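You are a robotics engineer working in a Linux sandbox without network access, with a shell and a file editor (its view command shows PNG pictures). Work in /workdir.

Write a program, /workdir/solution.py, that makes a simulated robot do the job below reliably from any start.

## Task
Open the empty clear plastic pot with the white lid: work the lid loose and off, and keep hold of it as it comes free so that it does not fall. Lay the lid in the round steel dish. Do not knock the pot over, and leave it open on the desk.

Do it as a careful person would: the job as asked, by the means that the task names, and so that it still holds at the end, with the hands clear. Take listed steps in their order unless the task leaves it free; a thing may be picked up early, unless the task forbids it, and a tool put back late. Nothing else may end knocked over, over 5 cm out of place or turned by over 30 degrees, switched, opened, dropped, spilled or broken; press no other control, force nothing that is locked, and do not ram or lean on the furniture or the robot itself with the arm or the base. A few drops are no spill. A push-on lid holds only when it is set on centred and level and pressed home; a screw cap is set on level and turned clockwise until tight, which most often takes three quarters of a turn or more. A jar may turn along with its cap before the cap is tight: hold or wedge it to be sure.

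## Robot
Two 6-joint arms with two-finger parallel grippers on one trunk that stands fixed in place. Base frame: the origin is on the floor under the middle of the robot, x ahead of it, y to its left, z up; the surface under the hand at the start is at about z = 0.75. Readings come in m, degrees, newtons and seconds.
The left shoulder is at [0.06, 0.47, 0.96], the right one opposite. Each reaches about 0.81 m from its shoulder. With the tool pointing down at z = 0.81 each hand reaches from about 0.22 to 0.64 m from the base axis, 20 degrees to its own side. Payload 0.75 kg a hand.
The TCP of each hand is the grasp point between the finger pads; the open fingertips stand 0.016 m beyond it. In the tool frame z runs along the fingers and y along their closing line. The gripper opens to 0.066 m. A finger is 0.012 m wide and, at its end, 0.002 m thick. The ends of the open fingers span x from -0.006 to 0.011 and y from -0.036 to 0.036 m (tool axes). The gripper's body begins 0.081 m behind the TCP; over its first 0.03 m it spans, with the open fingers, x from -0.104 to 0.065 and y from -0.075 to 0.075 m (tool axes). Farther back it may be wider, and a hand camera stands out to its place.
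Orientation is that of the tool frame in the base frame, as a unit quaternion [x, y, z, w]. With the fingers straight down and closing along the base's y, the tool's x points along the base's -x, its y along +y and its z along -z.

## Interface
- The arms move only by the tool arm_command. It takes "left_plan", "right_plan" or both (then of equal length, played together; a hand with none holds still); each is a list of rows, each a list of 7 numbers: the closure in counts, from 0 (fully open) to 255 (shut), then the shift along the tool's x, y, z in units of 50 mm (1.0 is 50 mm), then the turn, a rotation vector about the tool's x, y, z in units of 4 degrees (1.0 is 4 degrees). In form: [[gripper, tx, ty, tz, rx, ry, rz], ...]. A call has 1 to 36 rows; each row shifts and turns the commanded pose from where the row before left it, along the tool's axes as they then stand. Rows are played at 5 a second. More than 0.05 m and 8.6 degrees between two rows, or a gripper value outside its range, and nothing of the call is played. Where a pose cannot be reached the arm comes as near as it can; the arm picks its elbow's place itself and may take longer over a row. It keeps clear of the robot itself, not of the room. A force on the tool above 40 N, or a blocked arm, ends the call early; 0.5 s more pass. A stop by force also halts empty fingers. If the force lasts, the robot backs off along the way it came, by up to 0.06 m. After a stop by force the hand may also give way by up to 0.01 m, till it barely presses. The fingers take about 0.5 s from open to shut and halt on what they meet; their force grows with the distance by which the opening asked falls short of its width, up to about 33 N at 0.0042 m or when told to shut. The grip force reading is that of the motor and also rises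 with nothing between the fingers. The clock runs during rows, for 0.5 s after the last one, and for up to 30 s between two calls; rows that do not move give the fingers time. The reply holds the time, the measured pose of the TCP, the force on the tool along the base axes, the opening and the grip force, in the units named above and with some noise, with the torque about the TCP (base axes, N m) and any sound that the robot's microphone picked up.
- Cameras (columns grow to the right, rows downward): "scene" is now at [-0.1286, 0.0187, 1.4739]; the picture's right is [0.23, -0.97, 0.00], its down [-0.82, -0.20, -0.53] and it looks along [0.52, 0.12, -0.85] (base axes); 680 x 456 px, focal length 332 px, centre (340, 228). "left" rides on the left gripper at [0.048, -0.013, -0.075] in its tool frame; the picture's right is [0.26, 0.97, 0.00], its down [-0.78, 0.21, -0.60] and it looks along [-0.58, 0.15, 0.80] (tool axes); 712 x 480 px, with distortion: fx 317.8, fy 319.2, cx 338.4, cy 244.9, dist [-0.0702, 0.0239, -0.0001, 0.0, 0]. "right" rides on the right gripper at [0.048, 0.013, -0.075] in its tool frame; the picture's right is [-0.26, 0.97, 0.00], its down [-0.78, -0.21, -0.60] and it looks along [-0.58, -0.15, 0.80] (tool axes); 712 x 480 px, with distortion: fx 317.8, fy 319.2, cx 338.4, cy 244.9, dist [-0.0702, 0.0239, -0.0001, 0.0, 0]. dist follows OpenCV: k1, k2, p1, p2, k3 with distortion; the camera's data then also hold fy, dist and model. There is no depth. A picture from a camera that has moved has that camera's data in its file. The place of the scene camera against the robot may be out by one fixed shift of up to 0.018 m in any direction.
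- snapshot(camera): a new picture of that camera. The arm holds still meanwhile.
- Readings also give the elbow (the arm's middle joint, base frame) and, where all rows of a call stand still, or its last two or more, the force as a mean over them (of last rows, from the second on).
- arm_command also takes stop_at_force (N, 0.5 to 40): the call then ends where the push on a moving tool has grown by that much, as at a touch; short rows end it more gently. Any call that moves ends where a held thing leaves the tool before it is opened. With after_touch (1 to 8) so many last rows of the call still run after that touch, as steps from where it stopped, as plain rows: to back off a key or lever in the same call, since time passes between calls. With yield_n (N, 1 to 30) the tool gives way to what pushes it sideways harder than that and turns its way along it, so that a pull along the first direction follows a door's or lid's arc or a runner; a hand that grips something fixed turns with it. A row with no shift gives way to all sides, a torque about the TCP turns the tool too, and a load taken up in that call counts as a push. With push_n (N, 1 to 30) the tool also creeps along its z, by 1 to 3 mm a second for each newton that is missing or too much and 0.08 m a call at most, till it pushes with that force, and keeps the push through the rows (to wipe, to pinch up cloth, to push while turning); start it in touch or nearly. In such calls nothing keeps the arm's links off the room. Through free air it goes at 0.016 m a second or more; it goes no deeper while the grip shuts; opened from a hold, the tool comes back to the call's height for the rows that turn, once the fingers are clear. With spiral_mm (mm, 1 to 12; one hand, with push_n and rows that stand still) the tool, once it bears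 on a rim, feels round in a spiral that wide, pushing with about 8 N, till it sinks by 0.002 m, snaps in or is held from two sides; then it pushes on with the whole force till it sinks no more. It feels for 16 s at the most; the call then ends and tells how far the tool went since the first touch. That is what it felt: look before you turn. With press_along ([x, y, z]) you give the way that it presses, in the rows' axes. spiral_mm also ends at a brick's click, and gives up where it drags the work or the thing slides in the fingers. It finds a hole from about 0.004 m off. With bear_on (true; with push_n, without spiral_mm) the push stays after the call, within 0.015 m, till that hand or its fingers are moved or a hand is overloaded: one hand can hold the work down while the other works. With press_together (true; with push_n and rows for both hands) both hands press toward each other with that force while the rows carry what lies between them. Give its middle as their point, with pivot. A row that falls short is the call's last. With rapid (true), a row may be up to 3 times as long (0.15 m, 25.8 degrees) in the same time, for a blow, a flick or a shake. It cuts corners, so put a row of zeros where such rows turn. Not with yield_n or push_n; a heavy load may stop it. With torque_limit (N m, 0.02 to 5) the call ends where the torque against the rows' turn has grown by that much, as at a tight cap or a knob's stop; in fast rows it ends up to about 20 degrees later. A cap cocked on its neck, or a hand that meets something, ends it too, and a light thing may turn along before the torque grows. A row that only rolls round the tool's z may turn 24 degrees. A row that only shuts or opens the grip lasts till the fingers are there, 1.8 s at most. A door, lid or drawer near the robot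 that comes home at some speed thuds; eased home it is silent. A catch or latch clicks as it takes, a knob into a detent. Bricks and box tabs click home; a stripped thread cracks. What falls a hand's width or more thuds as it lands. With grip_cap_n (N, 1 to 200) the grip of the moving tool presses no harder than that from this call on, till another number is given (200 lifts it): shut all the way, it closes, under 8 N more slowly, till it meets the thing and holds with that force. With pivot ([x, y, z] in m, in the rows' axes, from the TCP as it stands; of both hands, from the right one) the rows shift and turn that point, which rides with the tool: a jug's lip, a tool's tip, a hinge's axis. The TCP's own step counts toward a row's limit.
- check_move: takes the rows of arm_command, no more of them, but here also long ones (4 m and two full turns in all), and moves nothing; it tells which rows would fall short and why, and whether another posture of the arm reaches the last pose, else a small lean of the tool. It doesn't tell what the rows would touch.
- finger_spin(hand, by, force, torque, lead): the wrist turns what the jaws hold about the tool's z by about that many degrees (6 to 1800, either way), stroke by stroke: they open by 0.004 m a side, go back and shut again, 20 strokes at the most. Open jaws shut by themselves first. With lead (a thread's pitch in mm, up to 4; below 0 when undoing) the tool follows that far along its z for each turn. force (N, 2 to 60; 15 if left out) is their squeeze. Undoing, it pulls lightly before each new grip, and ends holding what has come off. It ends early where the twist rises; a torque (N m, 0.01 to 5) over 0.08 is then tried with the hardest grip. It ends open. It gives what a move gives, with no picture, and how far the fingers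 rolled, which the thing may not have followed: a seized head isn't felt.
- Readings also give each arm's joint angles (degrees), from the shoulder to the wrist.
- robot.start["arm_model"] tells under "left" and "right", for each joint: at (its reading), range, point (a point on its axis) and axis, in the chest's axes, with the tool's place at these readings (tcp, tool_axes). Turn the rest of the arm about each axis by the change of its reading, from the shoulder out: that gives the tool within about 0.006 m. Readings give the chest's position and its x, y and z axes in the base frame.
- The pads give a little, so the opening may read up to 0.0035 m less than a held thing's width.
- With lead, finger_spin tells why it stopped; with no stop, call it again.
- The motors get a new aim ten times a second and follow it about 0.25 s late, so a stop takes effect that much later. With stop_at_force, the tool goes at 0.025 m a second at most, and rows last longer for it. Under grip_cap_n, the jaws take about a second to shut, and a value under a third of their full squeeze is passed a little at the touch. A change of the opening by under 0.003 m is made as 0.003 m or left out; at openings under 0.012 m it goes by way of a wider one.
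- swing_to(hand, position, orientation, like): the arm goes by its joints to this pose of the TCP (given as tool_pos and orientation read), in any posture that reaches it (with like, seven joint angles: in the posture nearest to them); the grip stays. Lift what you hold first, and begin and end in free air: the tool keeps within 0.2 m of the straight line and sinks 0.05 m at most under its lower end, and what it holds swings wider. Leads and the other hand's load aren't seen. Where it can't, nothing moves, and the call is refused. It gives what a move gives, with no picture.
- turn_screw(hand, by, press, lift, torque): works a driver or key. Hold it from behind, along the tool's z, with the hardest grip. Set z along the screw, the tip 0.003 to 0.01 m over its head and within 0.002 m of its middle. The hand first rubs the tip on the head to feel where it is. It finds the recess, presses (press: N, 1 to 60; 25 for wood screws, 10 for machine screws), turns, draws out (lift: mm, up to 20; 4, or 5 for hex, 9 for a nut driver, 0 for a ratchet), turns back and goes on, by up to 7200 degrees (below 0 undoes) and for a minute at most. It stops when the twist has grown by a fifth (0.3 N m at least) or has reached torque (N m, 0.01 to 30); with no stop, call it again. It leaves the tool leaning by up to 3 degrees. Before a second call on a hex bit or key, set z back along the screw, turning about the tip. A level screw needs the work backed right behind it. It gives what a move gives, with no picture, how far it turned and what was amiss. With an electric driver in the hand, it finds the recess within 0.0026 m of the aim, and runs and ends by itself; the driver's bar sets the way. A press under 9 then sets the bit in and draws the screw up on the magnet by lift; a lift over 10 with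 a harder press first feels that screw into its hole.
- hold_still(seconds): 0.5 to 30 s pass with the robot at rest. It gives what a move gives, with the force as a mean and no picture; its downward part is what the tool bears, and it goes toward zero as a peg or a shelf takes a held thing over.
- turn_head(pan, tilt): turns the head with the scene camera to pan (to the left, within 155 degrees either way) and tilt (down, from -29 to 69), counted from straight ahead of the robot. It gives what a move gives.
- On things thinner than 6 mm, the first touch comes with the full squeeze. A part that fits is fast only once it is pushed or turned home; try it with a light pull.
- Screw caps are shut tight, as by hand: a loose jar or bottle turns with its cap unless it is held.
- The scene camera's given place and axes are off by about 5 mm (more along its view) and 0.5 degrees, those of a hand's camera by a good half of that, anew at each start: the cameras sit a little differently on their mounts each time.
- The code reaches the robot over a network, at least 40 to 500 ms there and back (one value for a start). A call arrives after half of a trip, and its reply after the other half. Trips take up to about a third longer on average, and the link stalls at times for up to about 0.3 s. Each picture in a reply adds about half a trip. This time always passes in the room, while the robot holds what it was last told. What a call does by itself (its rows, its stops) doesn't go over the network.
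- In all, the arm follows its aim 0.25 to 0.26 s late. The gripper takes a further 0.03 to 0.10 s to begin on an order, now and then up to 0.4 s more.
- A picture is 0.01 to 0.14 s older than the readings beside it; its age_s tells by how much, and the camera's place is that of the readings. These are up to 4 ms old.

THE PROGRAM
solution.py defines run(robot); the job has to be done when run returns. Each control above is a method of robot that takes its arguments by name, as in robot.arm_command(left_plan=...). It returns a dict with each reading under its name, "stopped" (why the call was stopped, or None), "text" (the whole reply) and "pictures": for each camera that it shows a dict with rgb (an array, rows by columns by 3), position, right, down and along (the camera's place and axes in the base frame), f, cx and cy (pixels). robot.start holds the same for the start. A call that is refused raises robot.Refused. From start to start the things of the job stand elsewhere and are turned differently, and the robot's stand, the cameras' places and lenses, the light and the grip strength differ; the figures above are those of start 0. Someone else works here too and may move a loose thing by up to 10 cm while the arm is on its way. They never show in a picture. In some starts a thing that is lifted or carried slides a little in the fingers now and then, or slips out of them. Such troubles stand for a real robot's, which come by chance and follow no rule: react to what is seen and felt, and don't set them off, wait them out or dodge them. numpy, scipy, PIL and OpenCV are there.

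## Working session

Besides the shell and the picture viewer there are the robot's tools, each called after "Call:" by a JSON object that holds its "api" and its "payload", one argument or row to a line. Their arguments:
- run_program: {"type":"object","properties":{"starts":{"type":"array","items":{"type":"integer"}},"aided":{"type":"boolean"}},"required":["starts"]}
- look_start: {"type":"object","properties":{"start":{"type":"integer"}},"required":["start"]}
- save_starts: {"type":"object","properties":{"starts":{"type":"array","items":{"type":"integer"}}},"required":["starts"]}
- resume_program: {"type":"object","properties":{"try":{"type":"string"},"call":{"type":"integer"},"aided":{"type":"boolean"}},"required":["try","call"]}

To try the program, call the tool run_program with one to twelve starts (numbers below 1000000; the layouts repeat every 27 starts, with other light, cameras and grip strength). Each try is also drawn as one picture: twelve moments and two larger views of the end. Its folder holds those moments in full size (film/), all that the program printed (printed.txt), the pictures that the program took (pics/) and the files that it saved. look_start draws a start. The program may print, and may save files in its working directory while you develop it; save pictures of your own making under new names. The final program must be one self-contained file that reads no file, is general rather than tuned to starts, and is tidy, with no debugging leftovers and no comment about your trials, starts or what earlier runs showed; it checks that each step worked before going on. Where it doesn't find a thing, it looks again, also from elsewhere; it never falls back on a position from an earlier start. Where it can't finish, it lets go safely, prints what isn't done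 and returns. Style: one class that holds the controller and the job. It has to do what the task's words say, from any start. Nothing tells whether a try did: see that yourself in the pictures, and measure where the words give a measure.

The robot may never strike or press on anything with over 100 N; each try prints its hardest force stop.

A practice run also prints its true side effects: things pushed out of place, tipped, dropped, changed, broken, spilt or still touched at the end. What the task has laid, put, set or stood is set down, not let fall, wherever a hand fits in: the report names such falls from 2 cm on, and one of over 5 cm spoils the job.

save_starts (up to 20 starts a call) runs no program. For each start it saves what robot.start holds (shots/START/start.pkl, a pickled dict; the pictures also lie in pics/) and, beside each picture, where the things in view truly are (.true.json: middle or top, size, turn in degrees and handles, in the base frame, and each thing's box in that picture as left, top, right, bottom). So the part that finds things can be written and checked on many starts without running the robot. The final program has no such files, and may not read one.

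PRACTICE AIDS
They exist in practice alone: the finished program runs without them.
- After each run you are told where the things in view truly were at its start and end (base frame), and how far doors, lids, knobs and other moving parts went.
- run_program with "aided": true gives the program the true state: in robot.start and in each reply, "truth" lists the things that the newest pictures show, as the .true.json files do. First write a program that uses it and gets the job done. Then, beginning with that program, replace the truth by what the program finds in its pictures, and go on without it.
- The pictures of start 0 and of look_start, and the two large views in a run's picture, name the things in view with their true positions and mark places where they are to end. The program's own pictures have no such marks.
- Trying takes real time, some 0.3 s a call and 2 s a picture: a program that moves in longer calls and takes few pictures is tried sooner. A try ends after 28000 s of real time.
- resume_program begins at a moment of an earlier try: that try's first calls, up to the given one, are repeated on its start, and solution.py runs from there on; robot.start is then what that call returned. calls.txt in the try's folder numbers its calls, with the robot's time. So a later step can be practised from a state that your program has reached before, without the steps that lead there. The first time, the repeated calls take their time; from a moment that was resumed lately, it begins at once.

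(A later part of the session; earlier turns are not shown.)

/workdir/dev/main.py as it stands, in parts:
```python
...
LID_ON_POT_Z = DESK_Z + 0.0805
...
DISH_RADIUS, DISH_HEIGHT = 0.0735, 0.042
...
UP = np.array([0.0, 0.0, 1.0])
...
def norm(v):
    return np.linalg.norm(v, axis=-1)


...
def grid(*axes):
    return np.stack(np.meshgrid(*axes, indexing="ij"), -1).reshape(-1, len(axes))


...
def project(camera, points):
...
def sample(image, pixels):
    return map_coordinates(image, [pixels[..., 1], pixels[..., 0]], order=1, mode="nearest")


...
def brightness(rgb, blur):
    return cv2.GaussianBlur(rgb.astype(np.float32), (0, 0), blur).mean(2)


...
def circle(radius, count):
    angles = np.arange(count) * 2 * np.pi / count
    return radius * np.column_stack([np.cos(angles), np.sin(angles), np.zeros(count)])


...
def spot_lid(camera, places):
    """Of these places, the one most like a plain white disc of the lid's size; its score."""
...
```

```bash
cd /workdir && cat dev/lib.py dev/vis.py dev/ctl.py dev/e5.py; cat dev/mont.py; cat /tmp/t.py
```

```text
import numpy as np, cv2, pickle
from scipy.spatial.transform import Rotation as Rot
np.set_printoptions(precision=4, suppress=True, linewidth=200)

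def tool_axes(yaw, pitch):
    a, p = np.radians([yaw, pitch])
    z = np.array([np.cos(a)*np.cos(p), np.sin(a)*np.cos(p), -np.sin(p)])
    y = np.array([-np.sin(a), np.cos(a), 0])
    return np.column_stack([np.cross(y, z), y, z])

class B:
    def __init__(s, robot):
        s.r = robot; s.last = robot.start; s.n = 0
        s.cmd = {h: s.pose(h) for h in ('left', 'right')}
        s.grip = {'left': 0, 'right': 0}
    def pose(s, h):
        return np.array(s.last[h+'_tool_pos']), Rot.from_quat(s.last[h+'_orientation']).as_matrix()
    def rows(s, h, p, R, step=0.03, ang=7.0, n=None):
        p0, R0 = s.cmd[h]
        rv = Rot.from_matrix(R0.T @ R).as_rotvec()
        if n is None:
            n = int(max(1, np.ceil(np.linalg.norm(p-p0)/step), np.ceil(np.degrees(np.linalg.norm(rv))/ang)))
        out = []
        for i in range(n):
            Ri = R0 @ Rot.from_rotvec(rv*i/n).as_matrix()
            out.append([s.grip[h], *(Ri.T @ (p-p0)/n/0.05), *(np.degrees(rv)/n/4)])
        s.cmd[h] = (np.array(p, float), R)
        return [[float(v) for v in r] for r in out]
    def move(s, h, p, R=None, step=0.03, ang=7.0, still=0, **kw):
        R = s.cmd[h][1] if R is None else R
        rows = s.rows(h, np.array(p, float), R, step, ang) + [[s.grip[h], 0, 0, 0, 0, 0, 0]]*still
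        for i in range(0, len(rows), 36):
            s.last = s.r.arm_command(**{h+'_plan': rows[i:i+36]}, **kw)
        s.rep(h)
    def rep(s, h, tag=''):
        p, R = s.pose(h); pc, Rc = s.cmd[h]; L = s.last
        print(tag, h, 't', L['clock'], 'p', p, 'err mm', ((p-pc)*1000).round(1), 'rot', np.degrees(Rot.from_matrix(R @ Rc.T).as_rotvec()).round(1),
              'F', L[h+'_contact_force'], 'op', L[h+'_opening'], L[h+'_grip_force'], 'q', L[h+'_joint angles'], L['stopped'])
    def snap(s, cam, tag=''):
        r = s.r.snapshot(camera=cam); s.n += 1
        pickle.dump(r, open(f'snap{s.n:02d}_{cam}{tag}.pkl', 'wb'))
        return r
    def truth(s, r, name):
        for t in r['truth']:
            if t['name'] == name: return t

SIDE = {'left': -1.0, 'right': 1.0}
UP, OFF, FORE, HAND = 0.3, 0.05955, 0.3, 0.2
R0 = np.array([[0, 0, 1.], [0, 1, 0], [-1, 0, 0]])
def shoulder(h): return np.array([0.06, -0.47*SIDE[h], 0.96])
def E(seq, a): return Rot.from_euler(seq, a, degrees=True).as_matrix()
def fk(h, q, L=None):
    up, off, fore, hand = L if L is not None else (UP, OFF, FORE, HAND)
    s = SIDE[h]
    A = E('ZY', [s*q[0], q[1]]); F = E('ZY', [s*q[0], q[1]+q[3]-90])
    T = F @ E('XYX', [s*q[4], q[5], s*q[6]]) @ R0
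    return shoulder(h) + A @ [off, 0, up] + F[:, 0]*fore + T[:, 2]*hand, T
def ik(h, p, R, sign):
    s = SIDE[h]
    w = p - R[:, 2]*HAND - shoulder(h)
    d = np.linalg.norm(w); u = np.hypot(UP, OFF)
    if d >= u+FORE: return None
    yaw = np.degrees(np.arctan2(w[1], w[0])); el = np.degrees(np.arcsin(w[2]/d))
    a = np.degrees(np.arccos((u*u+d*d-FORE**2)/(2*u*d))); b = np.degrees(np.arccos((FORE**2+d*d-u*u)/(2*FORE*d)))
    q2 = 90-el-a-np.degrees(np.arctan2(OFF, UP)); fp = b-el
    e = Rot.from_matrix(E('ZY', [yaw, fp]).T @ R @ R0.T).as_euler('XYX', degrees=True)
    if sign < 0: e = np.array([(e[0]) % 360-180, -e[1], (e[2]) % 360-180])
    return np.array([s*yaw, q2, 0, fp+90-q2, s*e[0], e[1], s*e[2]])

def _swing(s, h, p, R, sign):
    p = np.array(p, float); q = ik(h, p, R, sign)
    s.last = s.r.swing_to(hand=h, position=p.tolist(), orientation=Rot.from_matrix(R).as_quat().tolist(), like=q.tolist())
    s.cmd[h] = (p, R); s.rep(h, 'swing')
B.swing = _swing
def _rep(s, h, tag=''):
    p, R = s.pose(h); pc, Rc = s.cmd[h]; L = s.last
    q = np.array(L[h+'_joint angles']); qc = ik(h, pc, Rc, np.sign(q[5]))
    print(tag, h, 't', L['clock'], 'p', p, 'err', ((p-pc)*1000).round(1), 'F', L.get(h+'_mean force', L[h+'_contact_force']), 'op', L[h+'_opening'], L[h+'_grip_force'], 'q', np.delete(q, 2),
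          'dq', None if qc is None else np.delete(q-qc, 2).round(2), L['stopped'] or '', L.get('sound', ''))
B.rep = _rep
from scipy.optimize import least_squares
from scipy.ndimage import map_coordinates, gaussian_filter1d
def project(cam, pts):
    d = pts - cam['position']
    z = np.maximum(d @ cam['along'], 1e-3); x = d @ cam['right'] / z; y = d @ cam['down'] / z
    k1, k2, p1, p2, k3 = cam.get('dist', (0,)*5)
    r2 = x*x + y*y; g = 1 + r2*(k1 + r2*(k2 + r2*k3))
    u = x*g + 2*p1*x*y + p2*(r2 + 2*x*x); v = y*g + p1*(r2 + 2*y*y) + 2*p2*x*y
    return np.stack([cam['cx'] + cam['f']*u, cam['cy'] + cam.get('fy', cam['f'])*v], -1)
def ray(cam, uv):
    K = np.array([[cam['f'], 0, cam['cx']], [0, cam.get('fy', cam['f']), cam['cy']], [0, 0, 1]])
    x, y = cv2.undistortPoints(np.array([[uv]], float), K, np.array(cam.get('dist', (0.,)*5), float))[0, 0]
    d = cam['along'] + x*cam['right'] + y*cam['down']; return d/np.linalg.norm(d)
def sample(img, uv):
    return map_coordinates(img, [uv[..., 1], uv[..., 0]], order=1, mode='nearest')
def toolcam(cam, p, R):
    c = dict(cam); c['position'] = R.T @ (cam['position'] - p)
    for k in ('right', 'down', 'along'): c[k] = R.T @ cam[k]
    return c

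LID_R, LID_H = 0.0305, 0.009
FINGER = np.array([[-0.0186, 0.0376, -0.03], [-0.0019, 0.0328, 0.0159], [0.0082, 0.0332, 0.0168], [0.013, 0.0465, -0.01]])
def unit(v): return v/np.linalg.norm(v, axis=-1, keepdims=True)
def grid(*axes): return np.stack(np.meshgrid(*axes, indexing='ij'), -1).reshape(-1, len(axes))
def whiteness(cam, blur):
    im = cv2.GaussianBlur(cam['rgb'].astype('float32'), (0, 0), blur)
    lo, hi = im.min(2), im.max(2)
    return np.maximum(lo - 0.5*(hi - lo), 0)
def lid_outline(cam, c, n, k=24):
    e = cam['position'] - c; h = e @ n; a = e - h*n; d = np.linalg.norm(a); a = a/d; b = np.cross(n, a)
    lim = np.arccos(min(LID_R/d, 0.99)); s = (np.arange(k) + .5)/k; up = (np.arange(3) + .5)/3 - .5
    top = lim + s*(2*np.pi - 2*lim) if h > LID_H/2 else lim - 2*lim*s
    t = np.concatenate([-lim + 2*lim*s, [lim]*3, top, [-lim]*3])[:, None]
    z = np.concatenate([[-.5]*k, up, [.5]*k, -up])[:, None]*LID_H
    along = np.concatenate([[1]*k, [0]*3, [1 if h > LID_H/2 else -1]*k, [0]*3])[:, None]
    rise = np.concatenate([[0]*k, [1]*3, [0]*k, [-1]*3])[:, None]
    P = c + LID_R*(np.cos(t)*a + np.sin(t)*b) + z*n
    uv = project(cam, P)
    T = unit(project(cam, P + 1e-4*(along*(np.cos(t)*b - np.sin(t)*a) + rise*n)) - uv)
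    return uv, np.column_stack([-T[:, 1], T[:, 0]])
def inside(img, uv, m=3):
    return (uv[..., 0] > m) & (uv[..., 1] > m) & (uv[..., 0] < img.shape[1]-m-1) & (uv[..., 1] < img.shape[0]-m-1)
def find_lid(cam, c, n, span=70, tiltw=1.0):
    W = np.log(whiteness(cam, 1.5) + 25)
    best = (-9,)
    sh = grid(*[np.arange(-span, span+1, 3.)]*2)
    for sc in 1.04**np.arange(-6, 7):
        ci = cam['position'] + (c - cam['position'])*sc
        uv, N = lid_outline(cam, ci, n); Q = uv + sh[:, None]
        s = (np.clip(sample(W, Q - 4*N) - sample(W, Q + 4*N), -.5, .8)*inside(W, Q)).mean(1)
        i = s.argmax()
        if s[i] > best[0]: best = (s[i], ci, sh[i])
    _, ci, d = best
    r = ray(cam, project(cam, ci) + d); c = cam['position'] + r*((ci - cam['position']) @ cam['along'])/(r @ cam['along'])
    W = whiteness(cam, 0.8)
    x = np.zeros(5); u = unit(np.cross(n, cam['along'])); v = np.cross(n, u)
    un = lambda x: (c + x[:3]*1e-3, unit(n + np.radians(x[3])*u + np.radians(x[4])*v))
    for rng in (9, 6, 4, 3):
        uv, N = lid_outline(cam, *un(x), 48); s = np.arange(-rng-2, rng+2.01, .25)
        g = -gaussian_filter1d(sample(W, uv[:, None] + N[:, None]*s[:, None]), 3, order=1, axis=1)[:, 8:-8]*4
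        T = uv + N*s[8:-8][g.argmax(1)][:, None]; w = np.clip(g.max(1)/12, 0, 1)*inside(W, uv)
        def res(x): return np.concatenate([w*((lid_outline(cam, *un(x), 48)[0] - T)*N).sum(1), x[3:]*0.15*tiltw])
        x = least_squares(res, x, loss='cauchy', f_scale=rng/4).x
    e = np.abs(((lid_outline(cam, *un(x), 48)[0] - T)*N).sum(1))
    return (*un(x), np.mean((e < 1.5) & (w > .5)), best[0])
def finger_edges(tc, offs):
    P = []; D = []
    for s in (1, -1):
        Q = FINGER*[1, s, 1]
        for a, b, n in zip(Q[:-1], Q[1:], (20, 8, 16)):
            P.append(a + (b-a)*np.linspace(.12, .88, n)[:, None]); D.append(np.tile(b-a, (n, 1)))
    P = np.vstack(P); D = np.vstack(D)
    T = unit(project(tc, P + D*.01) - project(tc, P))
    return project(tc, P - offs[:, None]), np.column_stack([-T[:, 1], T[:, 0]])
def calibrate(tcs):
    G = [np.sqrt(cv2.GaussianBlur(c['rgb'].astype('float32').mean(2), (0, 0), 1.0) + 5) for c in tcs]
    best = np.zeros(3)
    for st, k, gap in ((0.001, 8, 2.5), (0.0003, 5, 1.5), (0.0001, 4, 1.0)):
        offs = best + grid(*[np.arange(-k, k+1)*st]*3)
        P, N = finger_edges(tcs[-1], offs)
        s = sum(np.tanh(np.abs(sample(g, P + N*gap) - sample(g, P - N*gap))/1.5).mean(1) for g in G)
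        best = offs[s.argmax()]
    return best

Z = np.array([0, 0, 1.])
def tilt_to(n): return Rot.from_rotvec(np.cross(Z, n)).as_matrix()
class C(B):
    def __init__(s, robot):
        super().__init__(robot)
        s.edge = {h: np.array([[0.15, 2.0, 0, 0.3], [-0.15, -0.3, 0, -0.3]]) for h in SIDE}
        s.tcs = {h: [toolcam(robot.start['pictures'][h], *s.pose(h))] if h in robot.start['pictures'] else [] for h in SIDE}
        s.off = {h: np.zeros(3) for h in SIDE}
    def sign(s, h): return np.sign(s.last[h+'_joint angles'][5])
    def send(s, h, poses, **kw):
        rows = []
        for p, R in poses: rows += s.rows(h, p, R, 0.045, 8)
        for i in range(0, len(rows), 36):
            s.last = s.r.arm_command(**{h+'_plan': rows[i:i+36]}, **kw)
            if s.last['stopped']:
                print(s.last['text']); s.cmd[h] = s.pose(h); break
    def go(s, h, p, R, step=0.015, tag='go', **kw):
        p0, R0_ = s.pose(h); sg = s.sign(h); p = np.array(p, float)
        rv = Rot.from_matrix(R @ R0_.T).as_rotvec()
        n = int(np.ceil(max(np.linalg.norm(p-p0)/step, np.degrees(np.linalg.norm(rv))/4))) + 1
        q0 = ref = ik(h, p0, R0_, sg); lag = q0 - ik(h, *s.cmd[h], sg); way = np.zeros(4); poses = []
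        for t in np.arange(1, n+1)/n:
            t = (1 - np.cos(np.pi*t))/2
            q = ik(h, p0 + (p-p0)*t, Rot.from_rotvec(rv*t).as_matrix() @ R0_, sg)
            mv = np.abs(q-ref)[:4] > 0.08
            way = np.where(mv, np.sign(q-ref)[:4], way); ref = ref.copy(); ref[:4] = np.where(mv, q[:4], ref[:4])
            lag[:4] = np.where(way > 0, s.edge[h][1], np.where(way < 0, s.edge[h][0], lag[:4]))
            poses.append(fk(h, q - lag))
        s.send(h, poses + poses[-1:], **kw)
        got = (ik(h, *s.pose(h), sg) - ik(h, *s.cmd[h], sg))[:4]
        e = s.edge[h]
        for j in (0, 1, 3):
            if way[j] > 0: e[1, j] = got[j]; e[0, j] = max(e[0, j], got[j])
            if way[j] < 0: e[0, j] = got[j]; e[1, j] = min(e[1, j], got[j])
        pm, Rm = s.pose(h); L = s.last
        print(tag, h, L['clock'], 'p', pm, 'err', ((pm-p)*1000).round(1), np.degrees(Rot.from_matrix(Rm@R.T).as_rotvec()).round(1), 'way', way[[0,1,3]], 'lag', got[[0,1,3]].round(2), 'F', L[h+'_contact_force'], 'op', L[h+'_opening'])
        return pm - p
    def settle(s, h, p, R, tol=0.002, **kw):
        for i in range(4):
            if np.linalg.norm(s.go(h, p, R, **kw)) < tol: break
    def look(s, h):
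        r = s.snap(h); cam = dict(r['pictures'][h]); s.tr = r.get('truth')
        if s.last[h+'_opening'] > 0.065 and len(s.tcs[h]) < 4:
            s.tcs[h].append(toolcam(cam, *s.pose(h))); s.off[h] = calibrate(s.tcs[h]); print('cal', s.off[h]*1000)
        cam['position'] = cam['position'] + s.pose(h)[1] @ s.off[h]
        return cam
    def lid(s, h, c, n, span=70):
        c, n, q, sc = find_lid(s.look(h), c, n, span)
        p, R = s.pose(h)
        print('  lid', h, c, np.degrees(n[:2]).round(1), 'q %.2f %.2f' % (q, sc), 'in tool', (R.T@(c-p)*1000).round(1))
        return c, n
    def close(s, h, g, **kw):
        s.grip[h] = g
        s.last = s.r.arm_command(**{h+'_plan': [[g, 0, 0, 0, 0, 0, 0]]*3}, **kw); s.state('grip')
    def state(s, tag):
        L = s.last
        print(tag, L['clock'], *[(L[h+'_tool_pos'], L[h+'_contact_force'], L[h+'_ft_torque'], L[h+'_opening'], L[h+'_grip_force']) for h in SIDE], L['stopped'], [v for k, v in L.items() if 'sound' in k or 'hear' in k])
        print('     ', [(t['centre'], t['yaw'], t['tilt']) for t in L.get('truth', []) if 'bud' in t['name']])
def run(robot):
    b = C(robot)
    c = np.array(b.truth(robot.start, 'bud pot lid')['centre']); c0 = c.copy()
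    robot.turn_head(pan=0, tilt=50)
    d = c - shoulder('left'); yl = np.degrees(np.arctan2(d[1], d[0])) - 20
    d = c - shoulder('right'); yr = np.degrees(np.arctan2(d[1], d[0])) + 20
    RL = tool_axes(yl, 25); ul = tool_axes(yl, 0)[:, 2]
    RR = tool_axes(yr, 60); ur = tool_axes(yr, 0)[:, 2]
    b.go('right', [0.35, -0.18, 1.0], RR)
    b.swing('left', c - ul*0.10 + Z*0.09, RL, -1)
    c, n = b.lid('left', c, Z)
    b.settle('left', c - ul*0.07 + Z*0.05, RL)
    c, n = b.lid('left', c, n, 20); RL = tilt_to(n) @ RL
    b.settle('left', c - ul*0.06 - Z*0.036, RL)
    c2, _ = b.lid('left', c, n, 20); c = c + RL[:, 1]*((c2-c) @ RL[:, 1])
    b.settle('left', c - ul*0.04 - Z*0.036, RL)
    c2, _ = b.lid('left', c, n, 20); c = c + RL[:, 1]*((c2-c) @ RL[:, 1])
    b.settle('left', c - Z*0.036, RL, step=0.005)
    b.lid('left', c, n, 20); b.state('in')
    b.close('left', 255, grip_cap_n=20)
    b.lid('left', c, n, 20)
    c = c0
    b.go('right', c - ur*0.03 + Z*0.09, RR)
    c, n = b.lid('right', c, Z)
    b.settle('right', c - ur*0.01 + Z*0.04, RR)
    c, n = b.lid('right', c, n, 20); RR = tilt_to(n) @ RR
    b.settle('right', c - RR[:, 2]*0.032, RR, tol=0.0015)
    c, n = b.lid('right', c, n, 20)
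    b.settle('right', c - RR[:, 2]*0.004, RR, step=0.004)
    b.lid('right', c, n, 20); b.state('in'); b.snap('scene')
    b.close('right', 255, grip_cap_n=20)
    b.lid('right', c, n, 20); b.snap('left')
    for i in range(22):
        b.send('right', [(b.cmd['right'][0] + Z*0.005, b.cmd['right'][1])]*2); b.state('pull')
    b.snap('right'); b.snap('left'); b.snap('scene')
import sys,glob,cv2,numpy as np
def mont(files,out='/tmp/a.png',cols=3,sc=0.75,g=0.7):
    ims=[]
    for f in files:
        im=cv2.imread(f)
        if 'scene' in f: im=cv2.resize(im[90:330,160:516],(712,480),interpolation=cv2.INTER_CUBIC)
        elif im.shape[:2]==(480,712): im=im[::-1,::-1]
        else: im=cv2.resize(im,(712,480))
        im=(255*(im/255.)**g).astype('uint8')
        im=cv2.resize(im,None,fx=sc,fy=sc,interpolation=cv2.INTER_AREA)
        cv2.putText(im,f.replace('runs/','').replace('pics/','')[:-4],(4,14),0,0.45,(0,255,255),1); ims.append(im)
    while len(ims)%cols: ims.append(ims[0]*0)
    cv2.imwrite(out,np.vstack([np.hstack(ims[i:i+cols]) for i in range(0,len(ims),cols)]))
if __name__=='__main__':
    mont(sys.argv[3:],cols=int(sys.argv[1]),sc=float(sys.argv[2]))
exec(open('dev/main.py').read())
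import pickle,json,time
np.set_printoptions(precision=3,suppress=True,linewidth=200)
for i in range(27):
    cam=pickle.load(open(f'shots/{i}/start.pkl','rb'))['pictures']['scene']
    T={}
    for c in ['scene','left','right']:
        for th in json.load(open(f'shots/{i}/pics/000_{c}.true.json'))['things']: T[th['name']]=th
    L=np.array(T['bud pot lid']['centre']);D=np.array(T['steel parts dish']['centre'])
    A=grid(np.arange(.2,.72,.004),np.arange(-.4,.46,.004),[0.])
    t=time.time()
    l,sl=spot_lid(cam,A+UP*LID_ON_POT_Z); d,sd=spot_dish(cam,A+UP*.792); t=time.time()-t
    _,sl2=spot_lid(cam,A[norm(A[:,:2]-l[:2])>.04]+UP*LID_ON_POT_Z); _,sd2=spot_dish(cam,A[norm(A[:,:2]-d[:2])>.04]+UP*.792)
    pl=plan_opening(L,D)
    print(i,((l-L)[:2]*1000).round(),'%.2f %.2f'%(sl,sl2),((d-D)[:2]*1000).round(),'%.2f %.2f'%(sd,sd2),round(t,1),L[:2],D[:2],'pick %.0f'%pl[0],pl[1][:2],*pl[2:],'%.3f'%norm(pl[1]-L))
```

```bash
cd /workdir && python3 dev/mont.py 3 0.75 shots/{6,8,15,1,18,22}/pics/000_scene.png && cat runs/008_start1/printed.txt | cut -c1-260 | head -80; ls runs/008_start1 runs/008_start1/pics; nproc
```

```text
go right 6.5 p [ 0.3494 -0.1824  1.0054] err [-0.6 -2.4  5.4] [ 0.6 -0.6 -0.1] way [-1. -1.  1.] lag [-0.18  0.93  0.11] F [14.1, 10.8, 2.8] op 0.0659
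swing left t 9.8 p [0.3907 0.1163 0.9041] err [ -0.6  -0.2 -16.9] F [11.4, -9.9, -7.9] op 0.0659 0.0 q [ 34.   16.9 124.8 -62.9 -37.3  39. ] dq [ 0.18  2.13 -0.31 -0.06  0.6  -0.25]  
cal [0.3 1.6 1.3]
  lid left [0.4492 0.0344 0.8334] [ 0.6 -0.1] q 0.99 0.74 in tool [ 19.   29.5 117.9]
go left 12.3 p [0.4241 0.1025 0.8767] err [-2.2  1.9 -6.7] [0.4 1.2 0.2] way [-1.  1. -1.] lag [0.06 0.22 0.65] F [-11.7, 5.6, 5.0] op 0.0659
go left 13.8 p [0.4267 0.0998 0.8833] err [ 0.4 -0.8 -0.1] [ 0.   0.1 -0.3] way [ 1. -1. -1.] lag [-0.21  2.16  0.29] F [-1.6, 2.4, -7.6] op 0.0659
cal [0.6 1.1 1.3]
  lid left [0.4484 0.0324 0.8329] [0.4 0.2] q 0.91 0.72 in tool [15.7 -1.  85.5]
go left 16.8 p [0.4293 0.0907 0.7961] err [ 0.5  1.6 -0.8] [ 0.3 -0.2  0.2] way [ 1.  1. -1.] lag [-0.3   0.15  0.48] F [-8.7, 5.8, 7.7] op 0.0659
cal [0.4 1.5 1.3]
  lid left [0.4487 0.0329 0.831 ] [ 0.2 -0.8] q 0.81 0.51 in tool [-57.5  -0.9  40.3]
go left 19.1 p [0.4332 0.0692 0.7982] err [-2.5 -1.2  1.3] [-0.3 -0.4 -0.1] way [ 1.  1. -1.] lag [ 0.01 -0.02  0.94] F [-10.1, 9.5, 6.5] op 0.0659
go left 20.4 p [0.435  0.0684 0.7963] err [-0.7 -2.  -0.6] [-0.1  0.2  0. ] way [-1.  1. -1.] lag [0.33 0.15 0.75] F [-9.9, 8.0, 7.1] op 0.0659
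go left 21.8 p [0.4362 0.0718 0.7951] err [ 0.5  1.4 -1.8] [ 0.2  0.3 -0.1] way [-1. -1.  1.] lag [ 0.07  2.35 -0.41] F [9.3, -7.1, -12.7] op 0.0659
go left 23.1 p [0.436  0.072  0.7951] err [ 0.3  1.6 -1.8] [ 0.4  0.3 -0.1] way [ 1. -1.  1.] lag [-0.21  2.42 -0.44] F [9.5, -5.5, -10.0] op 0.0659
  lid left [0.4476 0.0332 0.8308] [ 0.8 -1.3] q 0.75 0.55 in tool [-49.6  -2.1  21.2]
go left 26.6 p [0.4489 0.0315 0.7966] err [ 0.9 -0.8 -0.3] [-0.3 -0.6 -0.1] way [ 1.  1. -1.] lag [-0.2   0.45  0.56] F [-11.1, 11.4, 7.9] op 0.0659
  lid left [0.4441 0.0389 0.8237] [  4.5 -14.1] q 0.15 0.19 in tool [-21.1  -2.2 -19. ]
in 26.6 ([0.4489, 0.0315, 0.7966], [-11.1, 11.4, 7.9], [-0.31, -0.06, -0.11], 0.0659, 0.0) ([0.3489, -0.1837, 1.0066], [4.0, 3.5, -2.0], [-0.1, 0.12, 0.04], 0.0659, 0.0) None []
      [([0.424, 0.022, 0.791], 53.0, 0), ([0.424, 0.022, 0.831], 53.0, 0)]
grip 28.8 ([0.4493, 0.0305, 0.7971], [-9.0, 7.7, 6.5], [-0.28, -0.07, -0.04], 0.0538, 19.9) ([0.349, -0.1837, 1.007], [3.7, 2.3, -1.8], [-0.07, 0.05, 0.01], 0.0659, 0.2) None []
      [([0.428, 0.023, 0.791], 55.0, 0), ([0.428, 0.023, 0.831], 55.0, 0)]
  lid left [0.4414 0.0397 0.837 ] [-3.7  6.4] q 0.33 0.21 in tool [-31.7  -4.5 -26.7]
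go right 33.3 p [ 0.415  -0.01    0.9232] err [-0.5 -3.2  2.2] [-0.2 -0.5 -0.1] way [ 1.  1. -1.] lag [-0.2  -1.11  1.24] F [-14.1, -16.2, -1.5] op 0.0659
cal [ 1.5  1.4 -1.7]
  lid right [0.427  0.0264 0.8384] [ 1.5 -1.3] q 1.00 0.79 in tool [ 9.2 -0.3 92.7]
go right 36.0 p [0.4239 0.016  0.8765] err [-0.2 -0.8 -1.9] [-0.5  0.5  0.1] way [ 1.  1. -1.] lag [-0.27 -0.74  0.71] F [-14.1, -17.5, 1.5] op 0.0659
go right 37.3 p [0.4244 0.0179 0.8768] err [ 0.3  1.1 -1.6] [-0.   0.1 -0.1] way [ 0. -1.  1.] lag [-0.21  1.25 -0.18] F [11.8, 12.4, -1.6] op 0.0659
cal [ 1.2  1.5 -1.5]
  lid right [0.4273 0.0255 0.8372] [ 1.5 -1.7] q 0.95 0.80 in tool [12.8 -0.6 38.4]
go right 39.3 p [0.4207 0.0127 0.8613] err [-2.7  3.3 -3.2] [-0.1 -0.2  0.2] way [-1. -1.  1.] lag [ 0.33  1.68 -0.33] F [15.1, 17.2, -2.3] op 0.0659
go right 40.7 p [0.4244 0.0078 0.8603] err [ 1.  -1.6 -4.2] [0.  0.3 0.1] way [-1. -1.  1.] lag [ 0.04  2.05 -0.14] F [12.8, 12.8, -6.8] op 0.0659
go right 42.0 p [0.4226 0.0092 0.8653] err [-0.8 -0.2  0.8] [0.3 0.1 0.1] way [ 1. -1. -1.] lag [-0.33  1.85  1.  ] F [2.7, 2.0, -8.3] op 0.0659
cal [ 1.3  1.8 -1.4]
  lid right [0.4287 0.0247 0.8373] [ 1.3 -1.8] q 0.96 0.79 in tool [ 0.4 -2.5 32.5]
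go right 45.5 p [0.4294 0.022  0.8474] err [ 1.2 -0.7  6.7] [ 0.  -0.2  0.1] way [ 1.  1. -1.] lag [-0.47 -1.33  0.74] F [-14.8, -20.6, 8.7] op 0.0659
go right 47.0 p [0.4309 0.0229 0.8472] err [2.7 0.2 6.5] [ 0.2 -0.4 -0.1] way [1. 1. 1.] lag [-0.62 -1.74 -0.59] F [-0.1, -6.3, 13.8] op 0.0659
go right 48.5 p [0.4313 0.0234 0.8464] err [3.1 0.7 5.7] [ 0.7 -0.4 -0.4] way [1. 1. 1.] lag [-0.79 -2.14 -0.72] F [-1.8, -6.8, 16.0] op 0.0659
go right 50.1 p [0.4312 0.0236 0.846 ] err [3.  0.9 5.3] [ 0.8 -0.5 -0.6] way [1. 1. 1.] lag [-0.9  -2.58 -0.66] F [6.4, -0.6, 20.8] op 0.0659
  lid right [0.4319 0.0281 0.8366] [ 1.3 -2.1] q 0.90 0.78 in tool [ 1.2  0.4 10.4]
in 50.1 ([0.4535, 0.0329, 0.7962], [-2.5, 6.5, 4.3], [-0.41, -0.54, -0.38], 0.0538, 18.9) ([0.4312, 0.0236, 0.846], [6.4, -0.6, 20.8], [-0.34, 0.85, 0.48], 0.0659, 0.1) None []
      [([0.432, 0.025, 0.791], 55.0, 0), ([0.432, 0.025, 0.831], 55.0, 0)]
grip 52.7 ([0.4519, 0.0319, 0.7957], [-2.4, 6.0, 5.1], [0.18, -0.3, -0.06], 0.0538, 19.6) ([0.43, 0.0228, 0.8396], [2.7, -1.8, 14.1], [-0.28, 0.18, 0.22], 0.0598, 18.2) None []
      [([0.43, 0.024, 0.791], 55.0, 0), ([0.431, 0.024, 0.831], 55.0, 0)]
  lid right [0.4309 0.0273 0.8362] [ 1.3 -2. ] q 0.91 0.78 in tool [-2.1  0.3  5.2]
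pull 54.7 ([0.4518, 0.0317, 0.7957], [-2.9, 4.7, 4.8], [0.26, -0.23, -0.06], 0.0538, 19.9) ([0.4299, 0.0226, 0.8394], [1.7, -3.1, 10.1], [0.31, -0.3, -0.11], 0.0598, 18.6) None []
      [([0.43, 0.024, 0.791], 55.0, 0), ([0.43, 0.024, 0.831], 54.0, 0)]
pull 55.8 ([0.4514, 0.0314, 0.7959], [-2.2, 3.3, 4.2], [0.08, -0.29, -0.12], 0.0538, 19.6) ([0.4296, 0.0221, 0.8394], [5.8, 1.5, 8.0], [0.31, -0.38, -0.11], 0.0598, 18.0) None []
      [([0.43, 0.024, 0.791], 55.0, 0), ([0.43, 0.024, 0.831], 54.0, 0)]
pull 57.0 ([0.4503, 0.0301, 0.796], [-2.1, 3.4, 4.0], [0.22, -0.28, -0.06], 0.0538, 19.0) ([0.4282, 0.0211, 0.8395], [3.6, 1.5, 4.8], [0.32, -0.49, -0.2], 0.0595, 18.1) None []
      [([0.429, 0.023, 0.791], 55.0, 0), ([0.429, 0.023, 0.831], 54.0, 0)]
pull 58.1 ([0.4496, 0.0293, 0.796], [-3.0, 2.1, 4.8], [0.32, -0.26, 0.0], 0.0538, 19.2) ([0.4273, 0.0202, 0.8396], [-0.3, -2.8, 3.2], [0.35, -0.51, -0.17], 0.0595, 18.0) None []
      [([0.428, 0.022, 0.791], 54.0, 0), ([0.428, 0.022, 0.831], 54.0, 0)]
pull 59.2 ([0.448, 0.028, 0.7961], [-2.7, 0.6, 4.2], [0.46, -0.22, 0.14], 0.0538, 19.7) ([0.4259, 0.0191, 0.8398], [1.2, -1.7, -0.4], [0.31, -0.57, -0.23], 0.0595, 17.7) None []
      [([0.427, 0.021, 0.791], 54.0, 0), ([0.427, 0.02, 0.831], 54.0, 1)]
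pull 60.4 ([0.4466, 0.0266, 0.7964], [-3.1, 0.7, 4.2], [0.44, -0.16, 0.12], 0.0538, 18.9) ([0.4248, 0.0178, 0.8397], [-3.9, -7.4, -3.3], [0.31, -0.49, -0.22], 0.0595, 17.2) None []
      [([0.425, 0.019, 0.791], 54.0, 1), ([0.425, 0.019, 0.831], 54.0, 1)]
pull 61.5 ([0.446, 0.0259, 0.7963], [-4.4, -0.5, 4.9], [0.43, -0.16, 0.23], 0.0538, 19.6) ([0.4238, 0.0172, 0.8399], [5.5, 2.1, -4.7], [0.3, -0.5, -0.21], 0.0595, 17.7) None []
      [([0.424, 0.019, 0.791], 54.0, 1), ([0.425, 0.018, 0.831], 54.0, 1)]
pull 62.7 ([0.4448, 0.025, 0.7964], [-2.7, -2.3, 3.8], [0.33, -0.1, 0.2], 0.0538, 19.6) ([0.4228, 0.0161, 0.8403], [5.1, 2.2, -7.4], [0.35, -0.46, -0.2], 0.0595, 17.8) None []
      [([0.423, 0.018, 0.791], 54.0, 1), ([0.424, 0.017, 0.831], 54.0, 1)]
pull 63.8 ([0.4435, 0.0238, 0.7965], [-3.7, -2.8, 3.3], [0.29, -0.04, 0.25], 0.0538, 18.9) ([0.4215, 0.0146, 0.8403], [3.9, 1.7, -10.1], [0.41, -0.41, -0.16], 0.0595, 17.4) None []
      [([0.422, 0.016, 0.792], 54.0, 1), ([0.422, 0.016, 0.831], 54.0, 1)]
pull 65.0 ([0.4426, 0.023, 0.7967], [-4.5, -2.8, 4.8], [0.28, -0.07, 0.25], 0.0538, 19.7) ([0.4207, 0.0137, 0.8406], [7.2, 5.2, -11.4], [0.4, -0.31, -0.16], 0.0595, 17.1) None []
      [([0.421, 0.016, 0.792], 54.0, 2), ([0.421, 0.015, 0.832], 53.0, 2)]
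pull 66.1 ([0.443, 0.0235, 0.7966], [-3.4, -2.6, 3.4], [0.04, -0.14, 0.04], 0.0538, 19.6) ([0.4196, 0.0136, 0.8444], [5.1, 0.9, -10.8], [0.32, -0.27, -0.14], 0.0595, 17.7) None ['pop']
      [([0.421, 0.016, 0.792], 54.0, 1), ([0.42, 0.015, 0.835], 53.0, 1)]
pull 67.3 ([0.4434, 0.0241, 0.7964], [-2.7, -1.8, 3.1], [-0.12, -0.11, -0.09], 0.0538, 19.5) ([0.4191, 0.0136, 0.8469], [4.0, 0.8, -11.6], [0.35, -0.27, -0.09], 0.0595, 18.0) None []
      [([0.422, 0.017, 0.792], 54.0, 1), ([0.42, 0.015, 0.838], 53.0, 1)]
pull 68.4 ([0.4439, 0.0245, 0.7962], [-2.8, -0.7, 4.0], [0.06, -0.14, -0.02], 0.0538, 19.8) ([0.4185, 0.0131, 0.8515], [4.0, 0.0, -12.1], [0.31, -0.31, -0.11], 0.0595, 17.0) None []
      [([0.422, 0.017, 0.791], 54.0, 1), ([0.419, 0.014, 0.843], 54.0, 1)]
pull 69.6 ([0.444, 0.0246, 0.7962], [-4.1, -1.1, 4.1], [0.11, -0.13, -0.06], 0.0538, 20.1) ([0.4185, 0.013, 0.8539], [0.8, -2.2, -12.1], [0.29, -0.21, -0.1], 0.0595, 17.9) None []
      [([0.422, 0.017, 0.791], 54.0, 1), ([0.419, 0.014, 0.845], 53.0, 1)]
pull 70.7 ([0.448, 0.028, 0.7965], [-0.8, 0.8, 2.4], [-0.09, -0.1, -0.22], 0.0538, 19.5) ([0.4149, 0.0156, 0.8643], [-1.8, -1.5, -9.8], [0.17, -0.35, -0.05], 0.0595, 18.3) None []
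      [([0.426, 0.021, 0.791], 55.0, 1), ([0.416, 0.017, 0.855], 54.0, 1)]
pull 71.9 ([0.4481, 0.028, 0.7964], [-1.1, -0.2, 3.2], [-0.03, -0.07, -0.14], 0.0538, 19.4) ([0.4148, 0.0163, 0.8688], [-1.4, -2.7, -10.1], [0.27, -0.28, -0.1], 0.0595, 17.5) None []
      [([0.426, 0.021, 0.791], 55.0, 1), ([0.416, 0.018, 0.86], 54.0, 2)]
pull 73.0 ([0.4482, 0.0281, 0.7964], [-0.6, -0.2, 2.8], [-0.02, -0.08, -0.13], 0.0538, 19.2) ([0.4147, 0.0164, 0.8736], [-1.5, -2.7, -10.2], [0.33, -0.2, -0.09], 0.0595, 17.4) None []
      [([0.427, 0.021, 0.791], 55.0, 1), ([0.416, 0.018, 0.865], 54.0, 2)]
pull 74.2 ([0.4483, 0.0281, 0.7964], [-1.2, 0.7, 2.9], [-0.03, -0.07, -0.16], 0.0538, 19.4) ([0.4148, 0.017, 0.8785], [-0.1, -2.3, -9.5], [0.36, -0.23, -0.1], 0.0595, 17.9) None []
runs/008_start1:
calls.txt
film
film.png
pics
printed.txt
snap01_left.pkl
snap02_left.pkl
snap03_left.pkl
snap04_left.pkl
snap05_left.pkl
snap06_left.pkl
snap07_right.pkl
snap08_right.pkl
snap09_right.pkl
snap10_right.pkl
snap11_scene.pkl
snap12_right.pkl
snap13_left.pkl
snap14_right.pkl
snap15_left.pkl
snap16_scene.pkl
solution.py

runs/008_start1/pics:
000_left.json
000_left.png
000_right.json
000_right.png
000_scene.json
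000_scene.png
005_left.json
005_left.png
009_left.json
009_left.png
011_left.json
011_left.png
017_left.json
017_left.png
020_left.json
020_left.png
022_left.json
022_left.png
025_right.json
025_right.png
028_right.json
028_right.png
033_right.json
033_right.png
039_right.json
039_right.png
040_scene.json
040_scene.png
042_right.json
042_right.png
043_left.json
043_left.png
070_right.json
070_right.png
071_left.json
071_left.png
073_scene.json
073_scene.png
2
```

View /tmp/a.png

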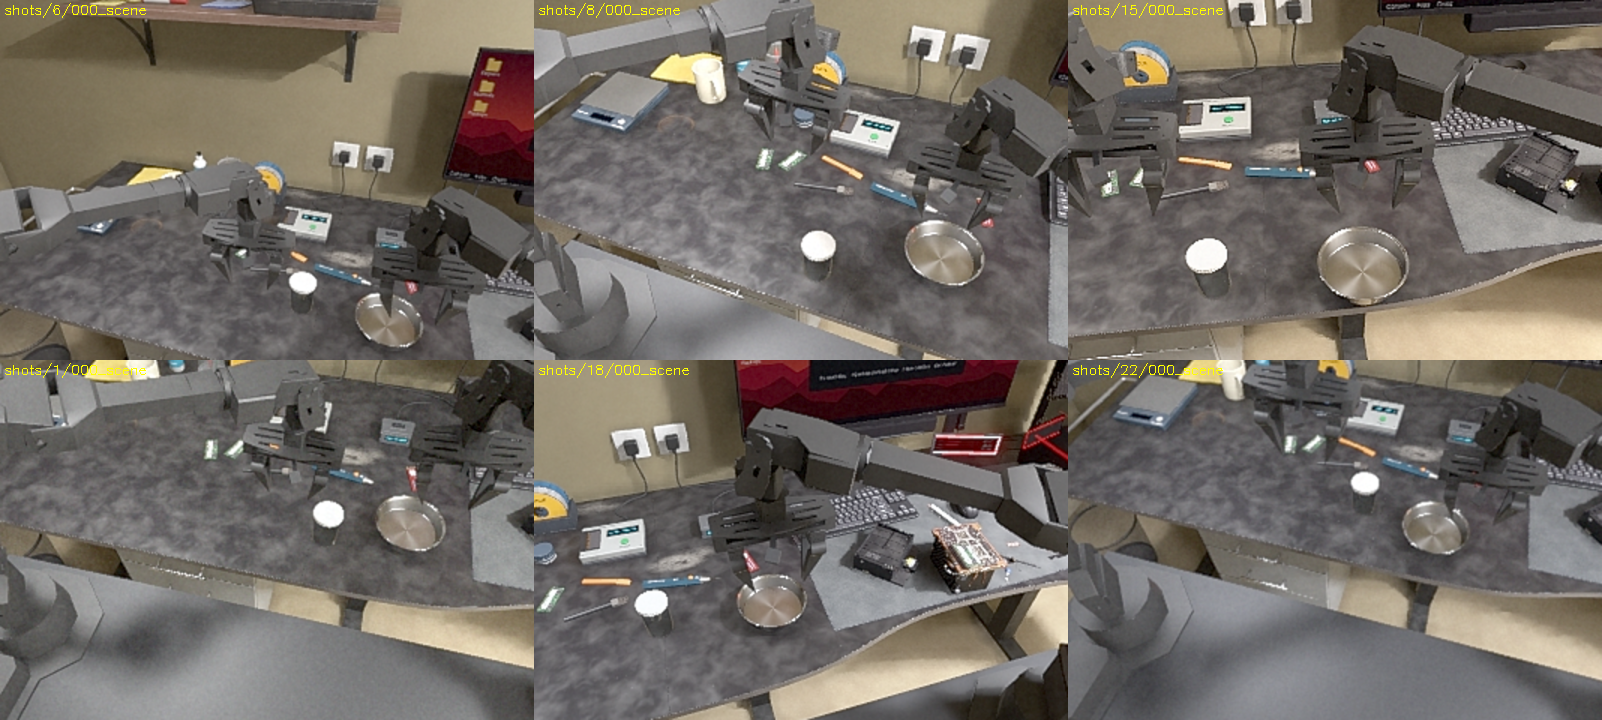

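```bash
cd /workdir && cat > /tmp/t2.py <<'E'
exec(open('dev/main.py').read())
import pickle,json,time
np.set_printoptions(precision=2,suppress=True,linewidth=200)
def spot_dish(camera, places, hidden=None):
    image = np.log(brightness(camera["rgb"], 0.7) + 15)
    def ring(r): 
        return sample(image, project(camera, places[:, None] + circle(r, 48)))
    out = (ring(DISH_RADIUS+.005)+ring(DISH_RADIUS+.010))/2
    rim = np.maximum(ring(DISH_RADIUS-.001), ring(DISH_RADIUS-.004))
    face = (ring(DISH_RADIUS*.4)+ring(DISH_RADIUS*.7))/2
    a = np.tanh((rim-out)/.5).mean(1); b = np.tanh((face-out)/.4).mean(1)
    score = (2*a+b)/3
    i=score.argmax()
    return places[i], np.array([score[i],a[i],b[i]])
E=[]
for i in range(27):
    cam=pickle.load(open(f'shots/{i}/start.pkl','rb'))['pictures']['scene']
    T={}
    for c in ['scene','left','right']:
        for th in json.load(open(f'shots/{i}/pics/000_{c}.true.json'))['things']: T[th['name']]=th
    L=np.array(T['bud pot lid']['centre']);D=np.array(T['steel parts dish']['centre'])
    A=grid(np.arange(.2,.72,.003),np.arange(-.4,.46,.003),[0.])
    l,sl=spot_lid(cam,A+UP*LID_ON_POT_Z)
    t=time.time()
    d,sd=spot_dish(cam,A+UP*.792); t=time.time()-t
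    d2,sd2=spot_dish(cam,A[norm(A[:,:2]-d[:2])>.04]+UP*.792)
    print(i,((l-L)[:2]*1000).round(),((d-D)[:2]*1000).round(),sd,sd2,d2,round(t,1)); E.append(((d-D)-(l-L))[:2]*1000)
print(np.mean(E,0),np.std(E,0))
E
python3 /tmp/t2.py
```

```text
0 [12. 13.] [8. 8.] [0.76 0.78 0.74] [0.44 0.35 0.61] [ 0.42 -0.39  0.79] 1.1
1 [-2.  7.] [-4.  9.] [0.82 0.8  0.85] [0.41 0.38 0.48] [ 0.43 -0.34  0.79] 1.1
2 [18.  3.] [12. -1.] [0.74 0.73 0.74] [0.41 0.3  0.63] [ 0.41 -0.39  0.79] 1.3
3 [2. 5.] [1. 2.] [0.72 0.72 0.71] [0.39 0.36 0.46] [ 0.43 -0.35  0.79] 1.3
4 [25.  3.] [24. -3.] [0.7  0.69 0.74] [0.44 0.33 0.65] [ 0.27 -0.15  0.79] 1.0
5 [26.  0.] [25. -6.] [0.66 0.66 0.64] [0.45 0.32 0.72] [0.67 0.29 0.79] 1.2
6 [18.  0.] [13. -3.] [0.65 0.66 0.62] [0.48 0.41 0.61] [ 0.27 -0.12  0.79] 1.1
7 [25.  9.] [20.  4.] [0.72 0.73 0.68] [0.4  0.37 0.47] [0.71 0.15 0.79] 1.3
8 [13. 21.] [15. 14.] [0.74 0.75 0.73] [0.44 0.45 0.41] [ 0.62 -0.31  0.79] 1.3
9 [12.  3.] [ 6. -2.] [0.63 0.64 0.61] [0.48 0.4  0.64] [ 0.26 -0.11  0.79] 1.3
10 [25. -3.] [18. -9.] [0.61 0.62 0.6 ] [0.46 0.38 0.62] [ 0.67 -0.05  0.79] 1.1
11 [17.  2.] [13.  4.] [0.76 0.74 0.79] [0.43 0.18 0.92] [ 0.55 -0.01  0.79] 1.0
12 [16.  2.] [12. -4.] [0.82 0.82 0.83] [0.41 0.3  0.62] [ 0.51 -0.4   0.79] 1.4
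13 [5. 3.] [ 3. -1.] [0.82 0.83 0.78] [0.41 0.31 0.62] [ 0.4  -0.4   0.79] 1.4
14 [ 5. -5.] [ 3. -8.] [0.76 0.77 0.75] [0.48 0.4  0.63] [ 0.27 -0.16  0.79] 1.4
15 [30. 13.] [25.  2.] [0.55 0.55 0.56] [0.51 0.44 0.66] [ 0.28 -0.16  0.79] 1.1
16 [4. 6.] [1. 6.] [0.79 0.79 0.8 ] [0.41 0.38 0.47] [ 0.43 -0.3   0.79] 1.2
17 [19.  6.] [20.  2.] [0.73 0.7  0.79] [0.45 0.35 0.64] [ 0.27 -0.11  0.79] 1.3
18 [21.  5.] [19.  1.] [0.68 0.65 0.74] [0.38 0.23 0.68] [ 0.25 -0.15  0.79] 1.1
19 [4. 3.] [1. 0.] [0.77 0.79 0.73] [0.49 0.48 0.51] [ 0.58 -0.26  0.79] 1.2
20 [19.  5.] [14.  5.] [0.78 0.79 0.76] [0.48 0.38 0.67] [ 0.27 -0.11  0.79] 1.0
21 [ 1. -2.] [-1. -7.] [0.8 0.8 0.8] [0.4  0.37 0.46] [ 0.43 -0.31  0.79] 1.0
22 [11.  2.] [ 6. -1.] [0.68 0.67 0.68] [0.45 0.35 0.66] [ 0.26 -0.12  0.79] 0.9
23 [-1. -7.] [-5. -7.] [0.82 0.8  0.86] [0.45 0.38 0.61] [0.6  0.04 0.79] 0.9
24 [6. 7.] [ 7. -1.] [0.82 0.82 0.82] [0.41 0.26 0.71] [ 0.24 -0.12  0.79] 0.9
25 [10.  7.] [9. 5.] [0.69 0.66 0.74] [0.39 0.34 0.5 ] [ 0.47 -0.3   0.79] 0.9
26 [17. -8.] [13. -9.] [0.74 0.74 0.72] [0.42 0.31 0.63] [ 0.42 -0.4   0.79] 0.9
[-2.96 -3.7 ] [2.25 2.92]
```

```bash
cd /workdir && python3 dev/mont.py 3 0.75 runs/008_start1/pics/{025_right,033_right,042_right,070_right,073_scene,071_left}.png; python3 - <<'E'
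import json
for th in json.load(open('/workdir/shots/1/pics/000_scene.true.json'))['things']:
    if 'bud' in th['name'] or 'dish' in th['name']: print(th)
E
python3 -c "
import pickle
s=pickle.load(open('/workdir/shots/1/start.pkl','rb')); print(s.keys()); print(s['arm_model']['left']); print({k:v for k,v in s['pictures']['left'].items() if k!='rgb'})"
```

```text
{'name': 'cotton bud pot', 'centre': [0.424, 0.022, 0.791], 'size': [0.056, 0.056, 0.082], 'yaw': 53.0, 'tilt': 0, 'foot_top_z': [0.75, 0.832], 'box': [368, 196, 387, 215]}
{'name': 'dish', 'top': [0.477, -0.154, 0.764], 'size': [0.094, 0.094], 'yaw': -145.0}
{'name': 'bud pot lid', 'centre': [0.424, 0.022, 0.831], 'size': [0.062, 0.061, 0.009], 'yaw': 53.0, 'tilt': 0, 'foot_top_z': [0.826, 0.835], 'box': [369, 184, 389, 201]}
{'name': 'steel parts dish', 'centre': [0.477, -0.154, 0.771], 'size': [0.15, 0.146, 0.042], 'yaw': -145.0, 'tilt': 0, 'foot_top_z': [0.75, 0.792], 'box': [410, 181, 457, 220]}
dict_keys(['stopped', 'text', 'clock', 'left_tool_pos', 'left_orientation', 'left_contact_force', 'left_ft_torque', 'left_opening', 'left_grip_force', 'left_joint angles', 'left_elbow', 'right_tool_pos', 'right_orientation', 'right_contact_force', 'right_ft_torque', 'right_opening', 'right_grip_force', 'right_joint angles', 'right_elbow', 'chest position', 'chest axes', 'head pan, tilt', 'pictures', 'arm_model'])
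{'at': [53.03, 22.6, 0.0, 73.62, 0.0, 84.65, 52.9], 'range': [[-175.0, 175.0], [-104.0, 70.0], [0.0, 0.0], [2.0, 178.0], [-175.0, 175.0], [-105.0, 126.0], [-175.0, 175.0]], 'point': [[0.06, 0.47, -0.048], [0.06, 0.47, 0.0], [0.06, 0.47, 0.0], [0.1624, 0.334, 0.2541], [0.282, 0.1751, 0.2324], [0.3417, 0.0957, 0.2216], [0.3408, 0.0969, 0.1168]], 'axis': [[0.0, 0.0, -1.0], [0.799, 0.6014, 0.0], [0.0, 0.0, 0.0], [0.799, 0.6014, 0.0], [-0.5978, 0.7943, 0.1083], [0.799, 0.6014, 0.0], [0.0091, -0.012, 0.9999]], 'slides': [False, False, False, False, False, False, False], 'tcp': [0.34, 0.0981, 0.0219], 'tool_axes': [[-1.0, 0.0015, 0.0083], [0.0016, 0.9999, 0.012], [-0.0083, 0.012, -0.9999]]}
{'position': array([0.2926, 0.0844, 1.0568]), 'right': array([-0.2532,  0.9673,  0.0141]), 'down': array([0.7807, 0.1957, 0.5935]), 'along': array([ 0.5715,  0.1612, -0.8046]), 'f': 317.8, 'cx': 338.4, 'cy': 244.9, 'fy': 319.2, 'dist': array([-0.0702,  0.0239, -0.0001,  0.    ,  0.    ]), 'model': 'radial', 'age_s': 0.054}
```

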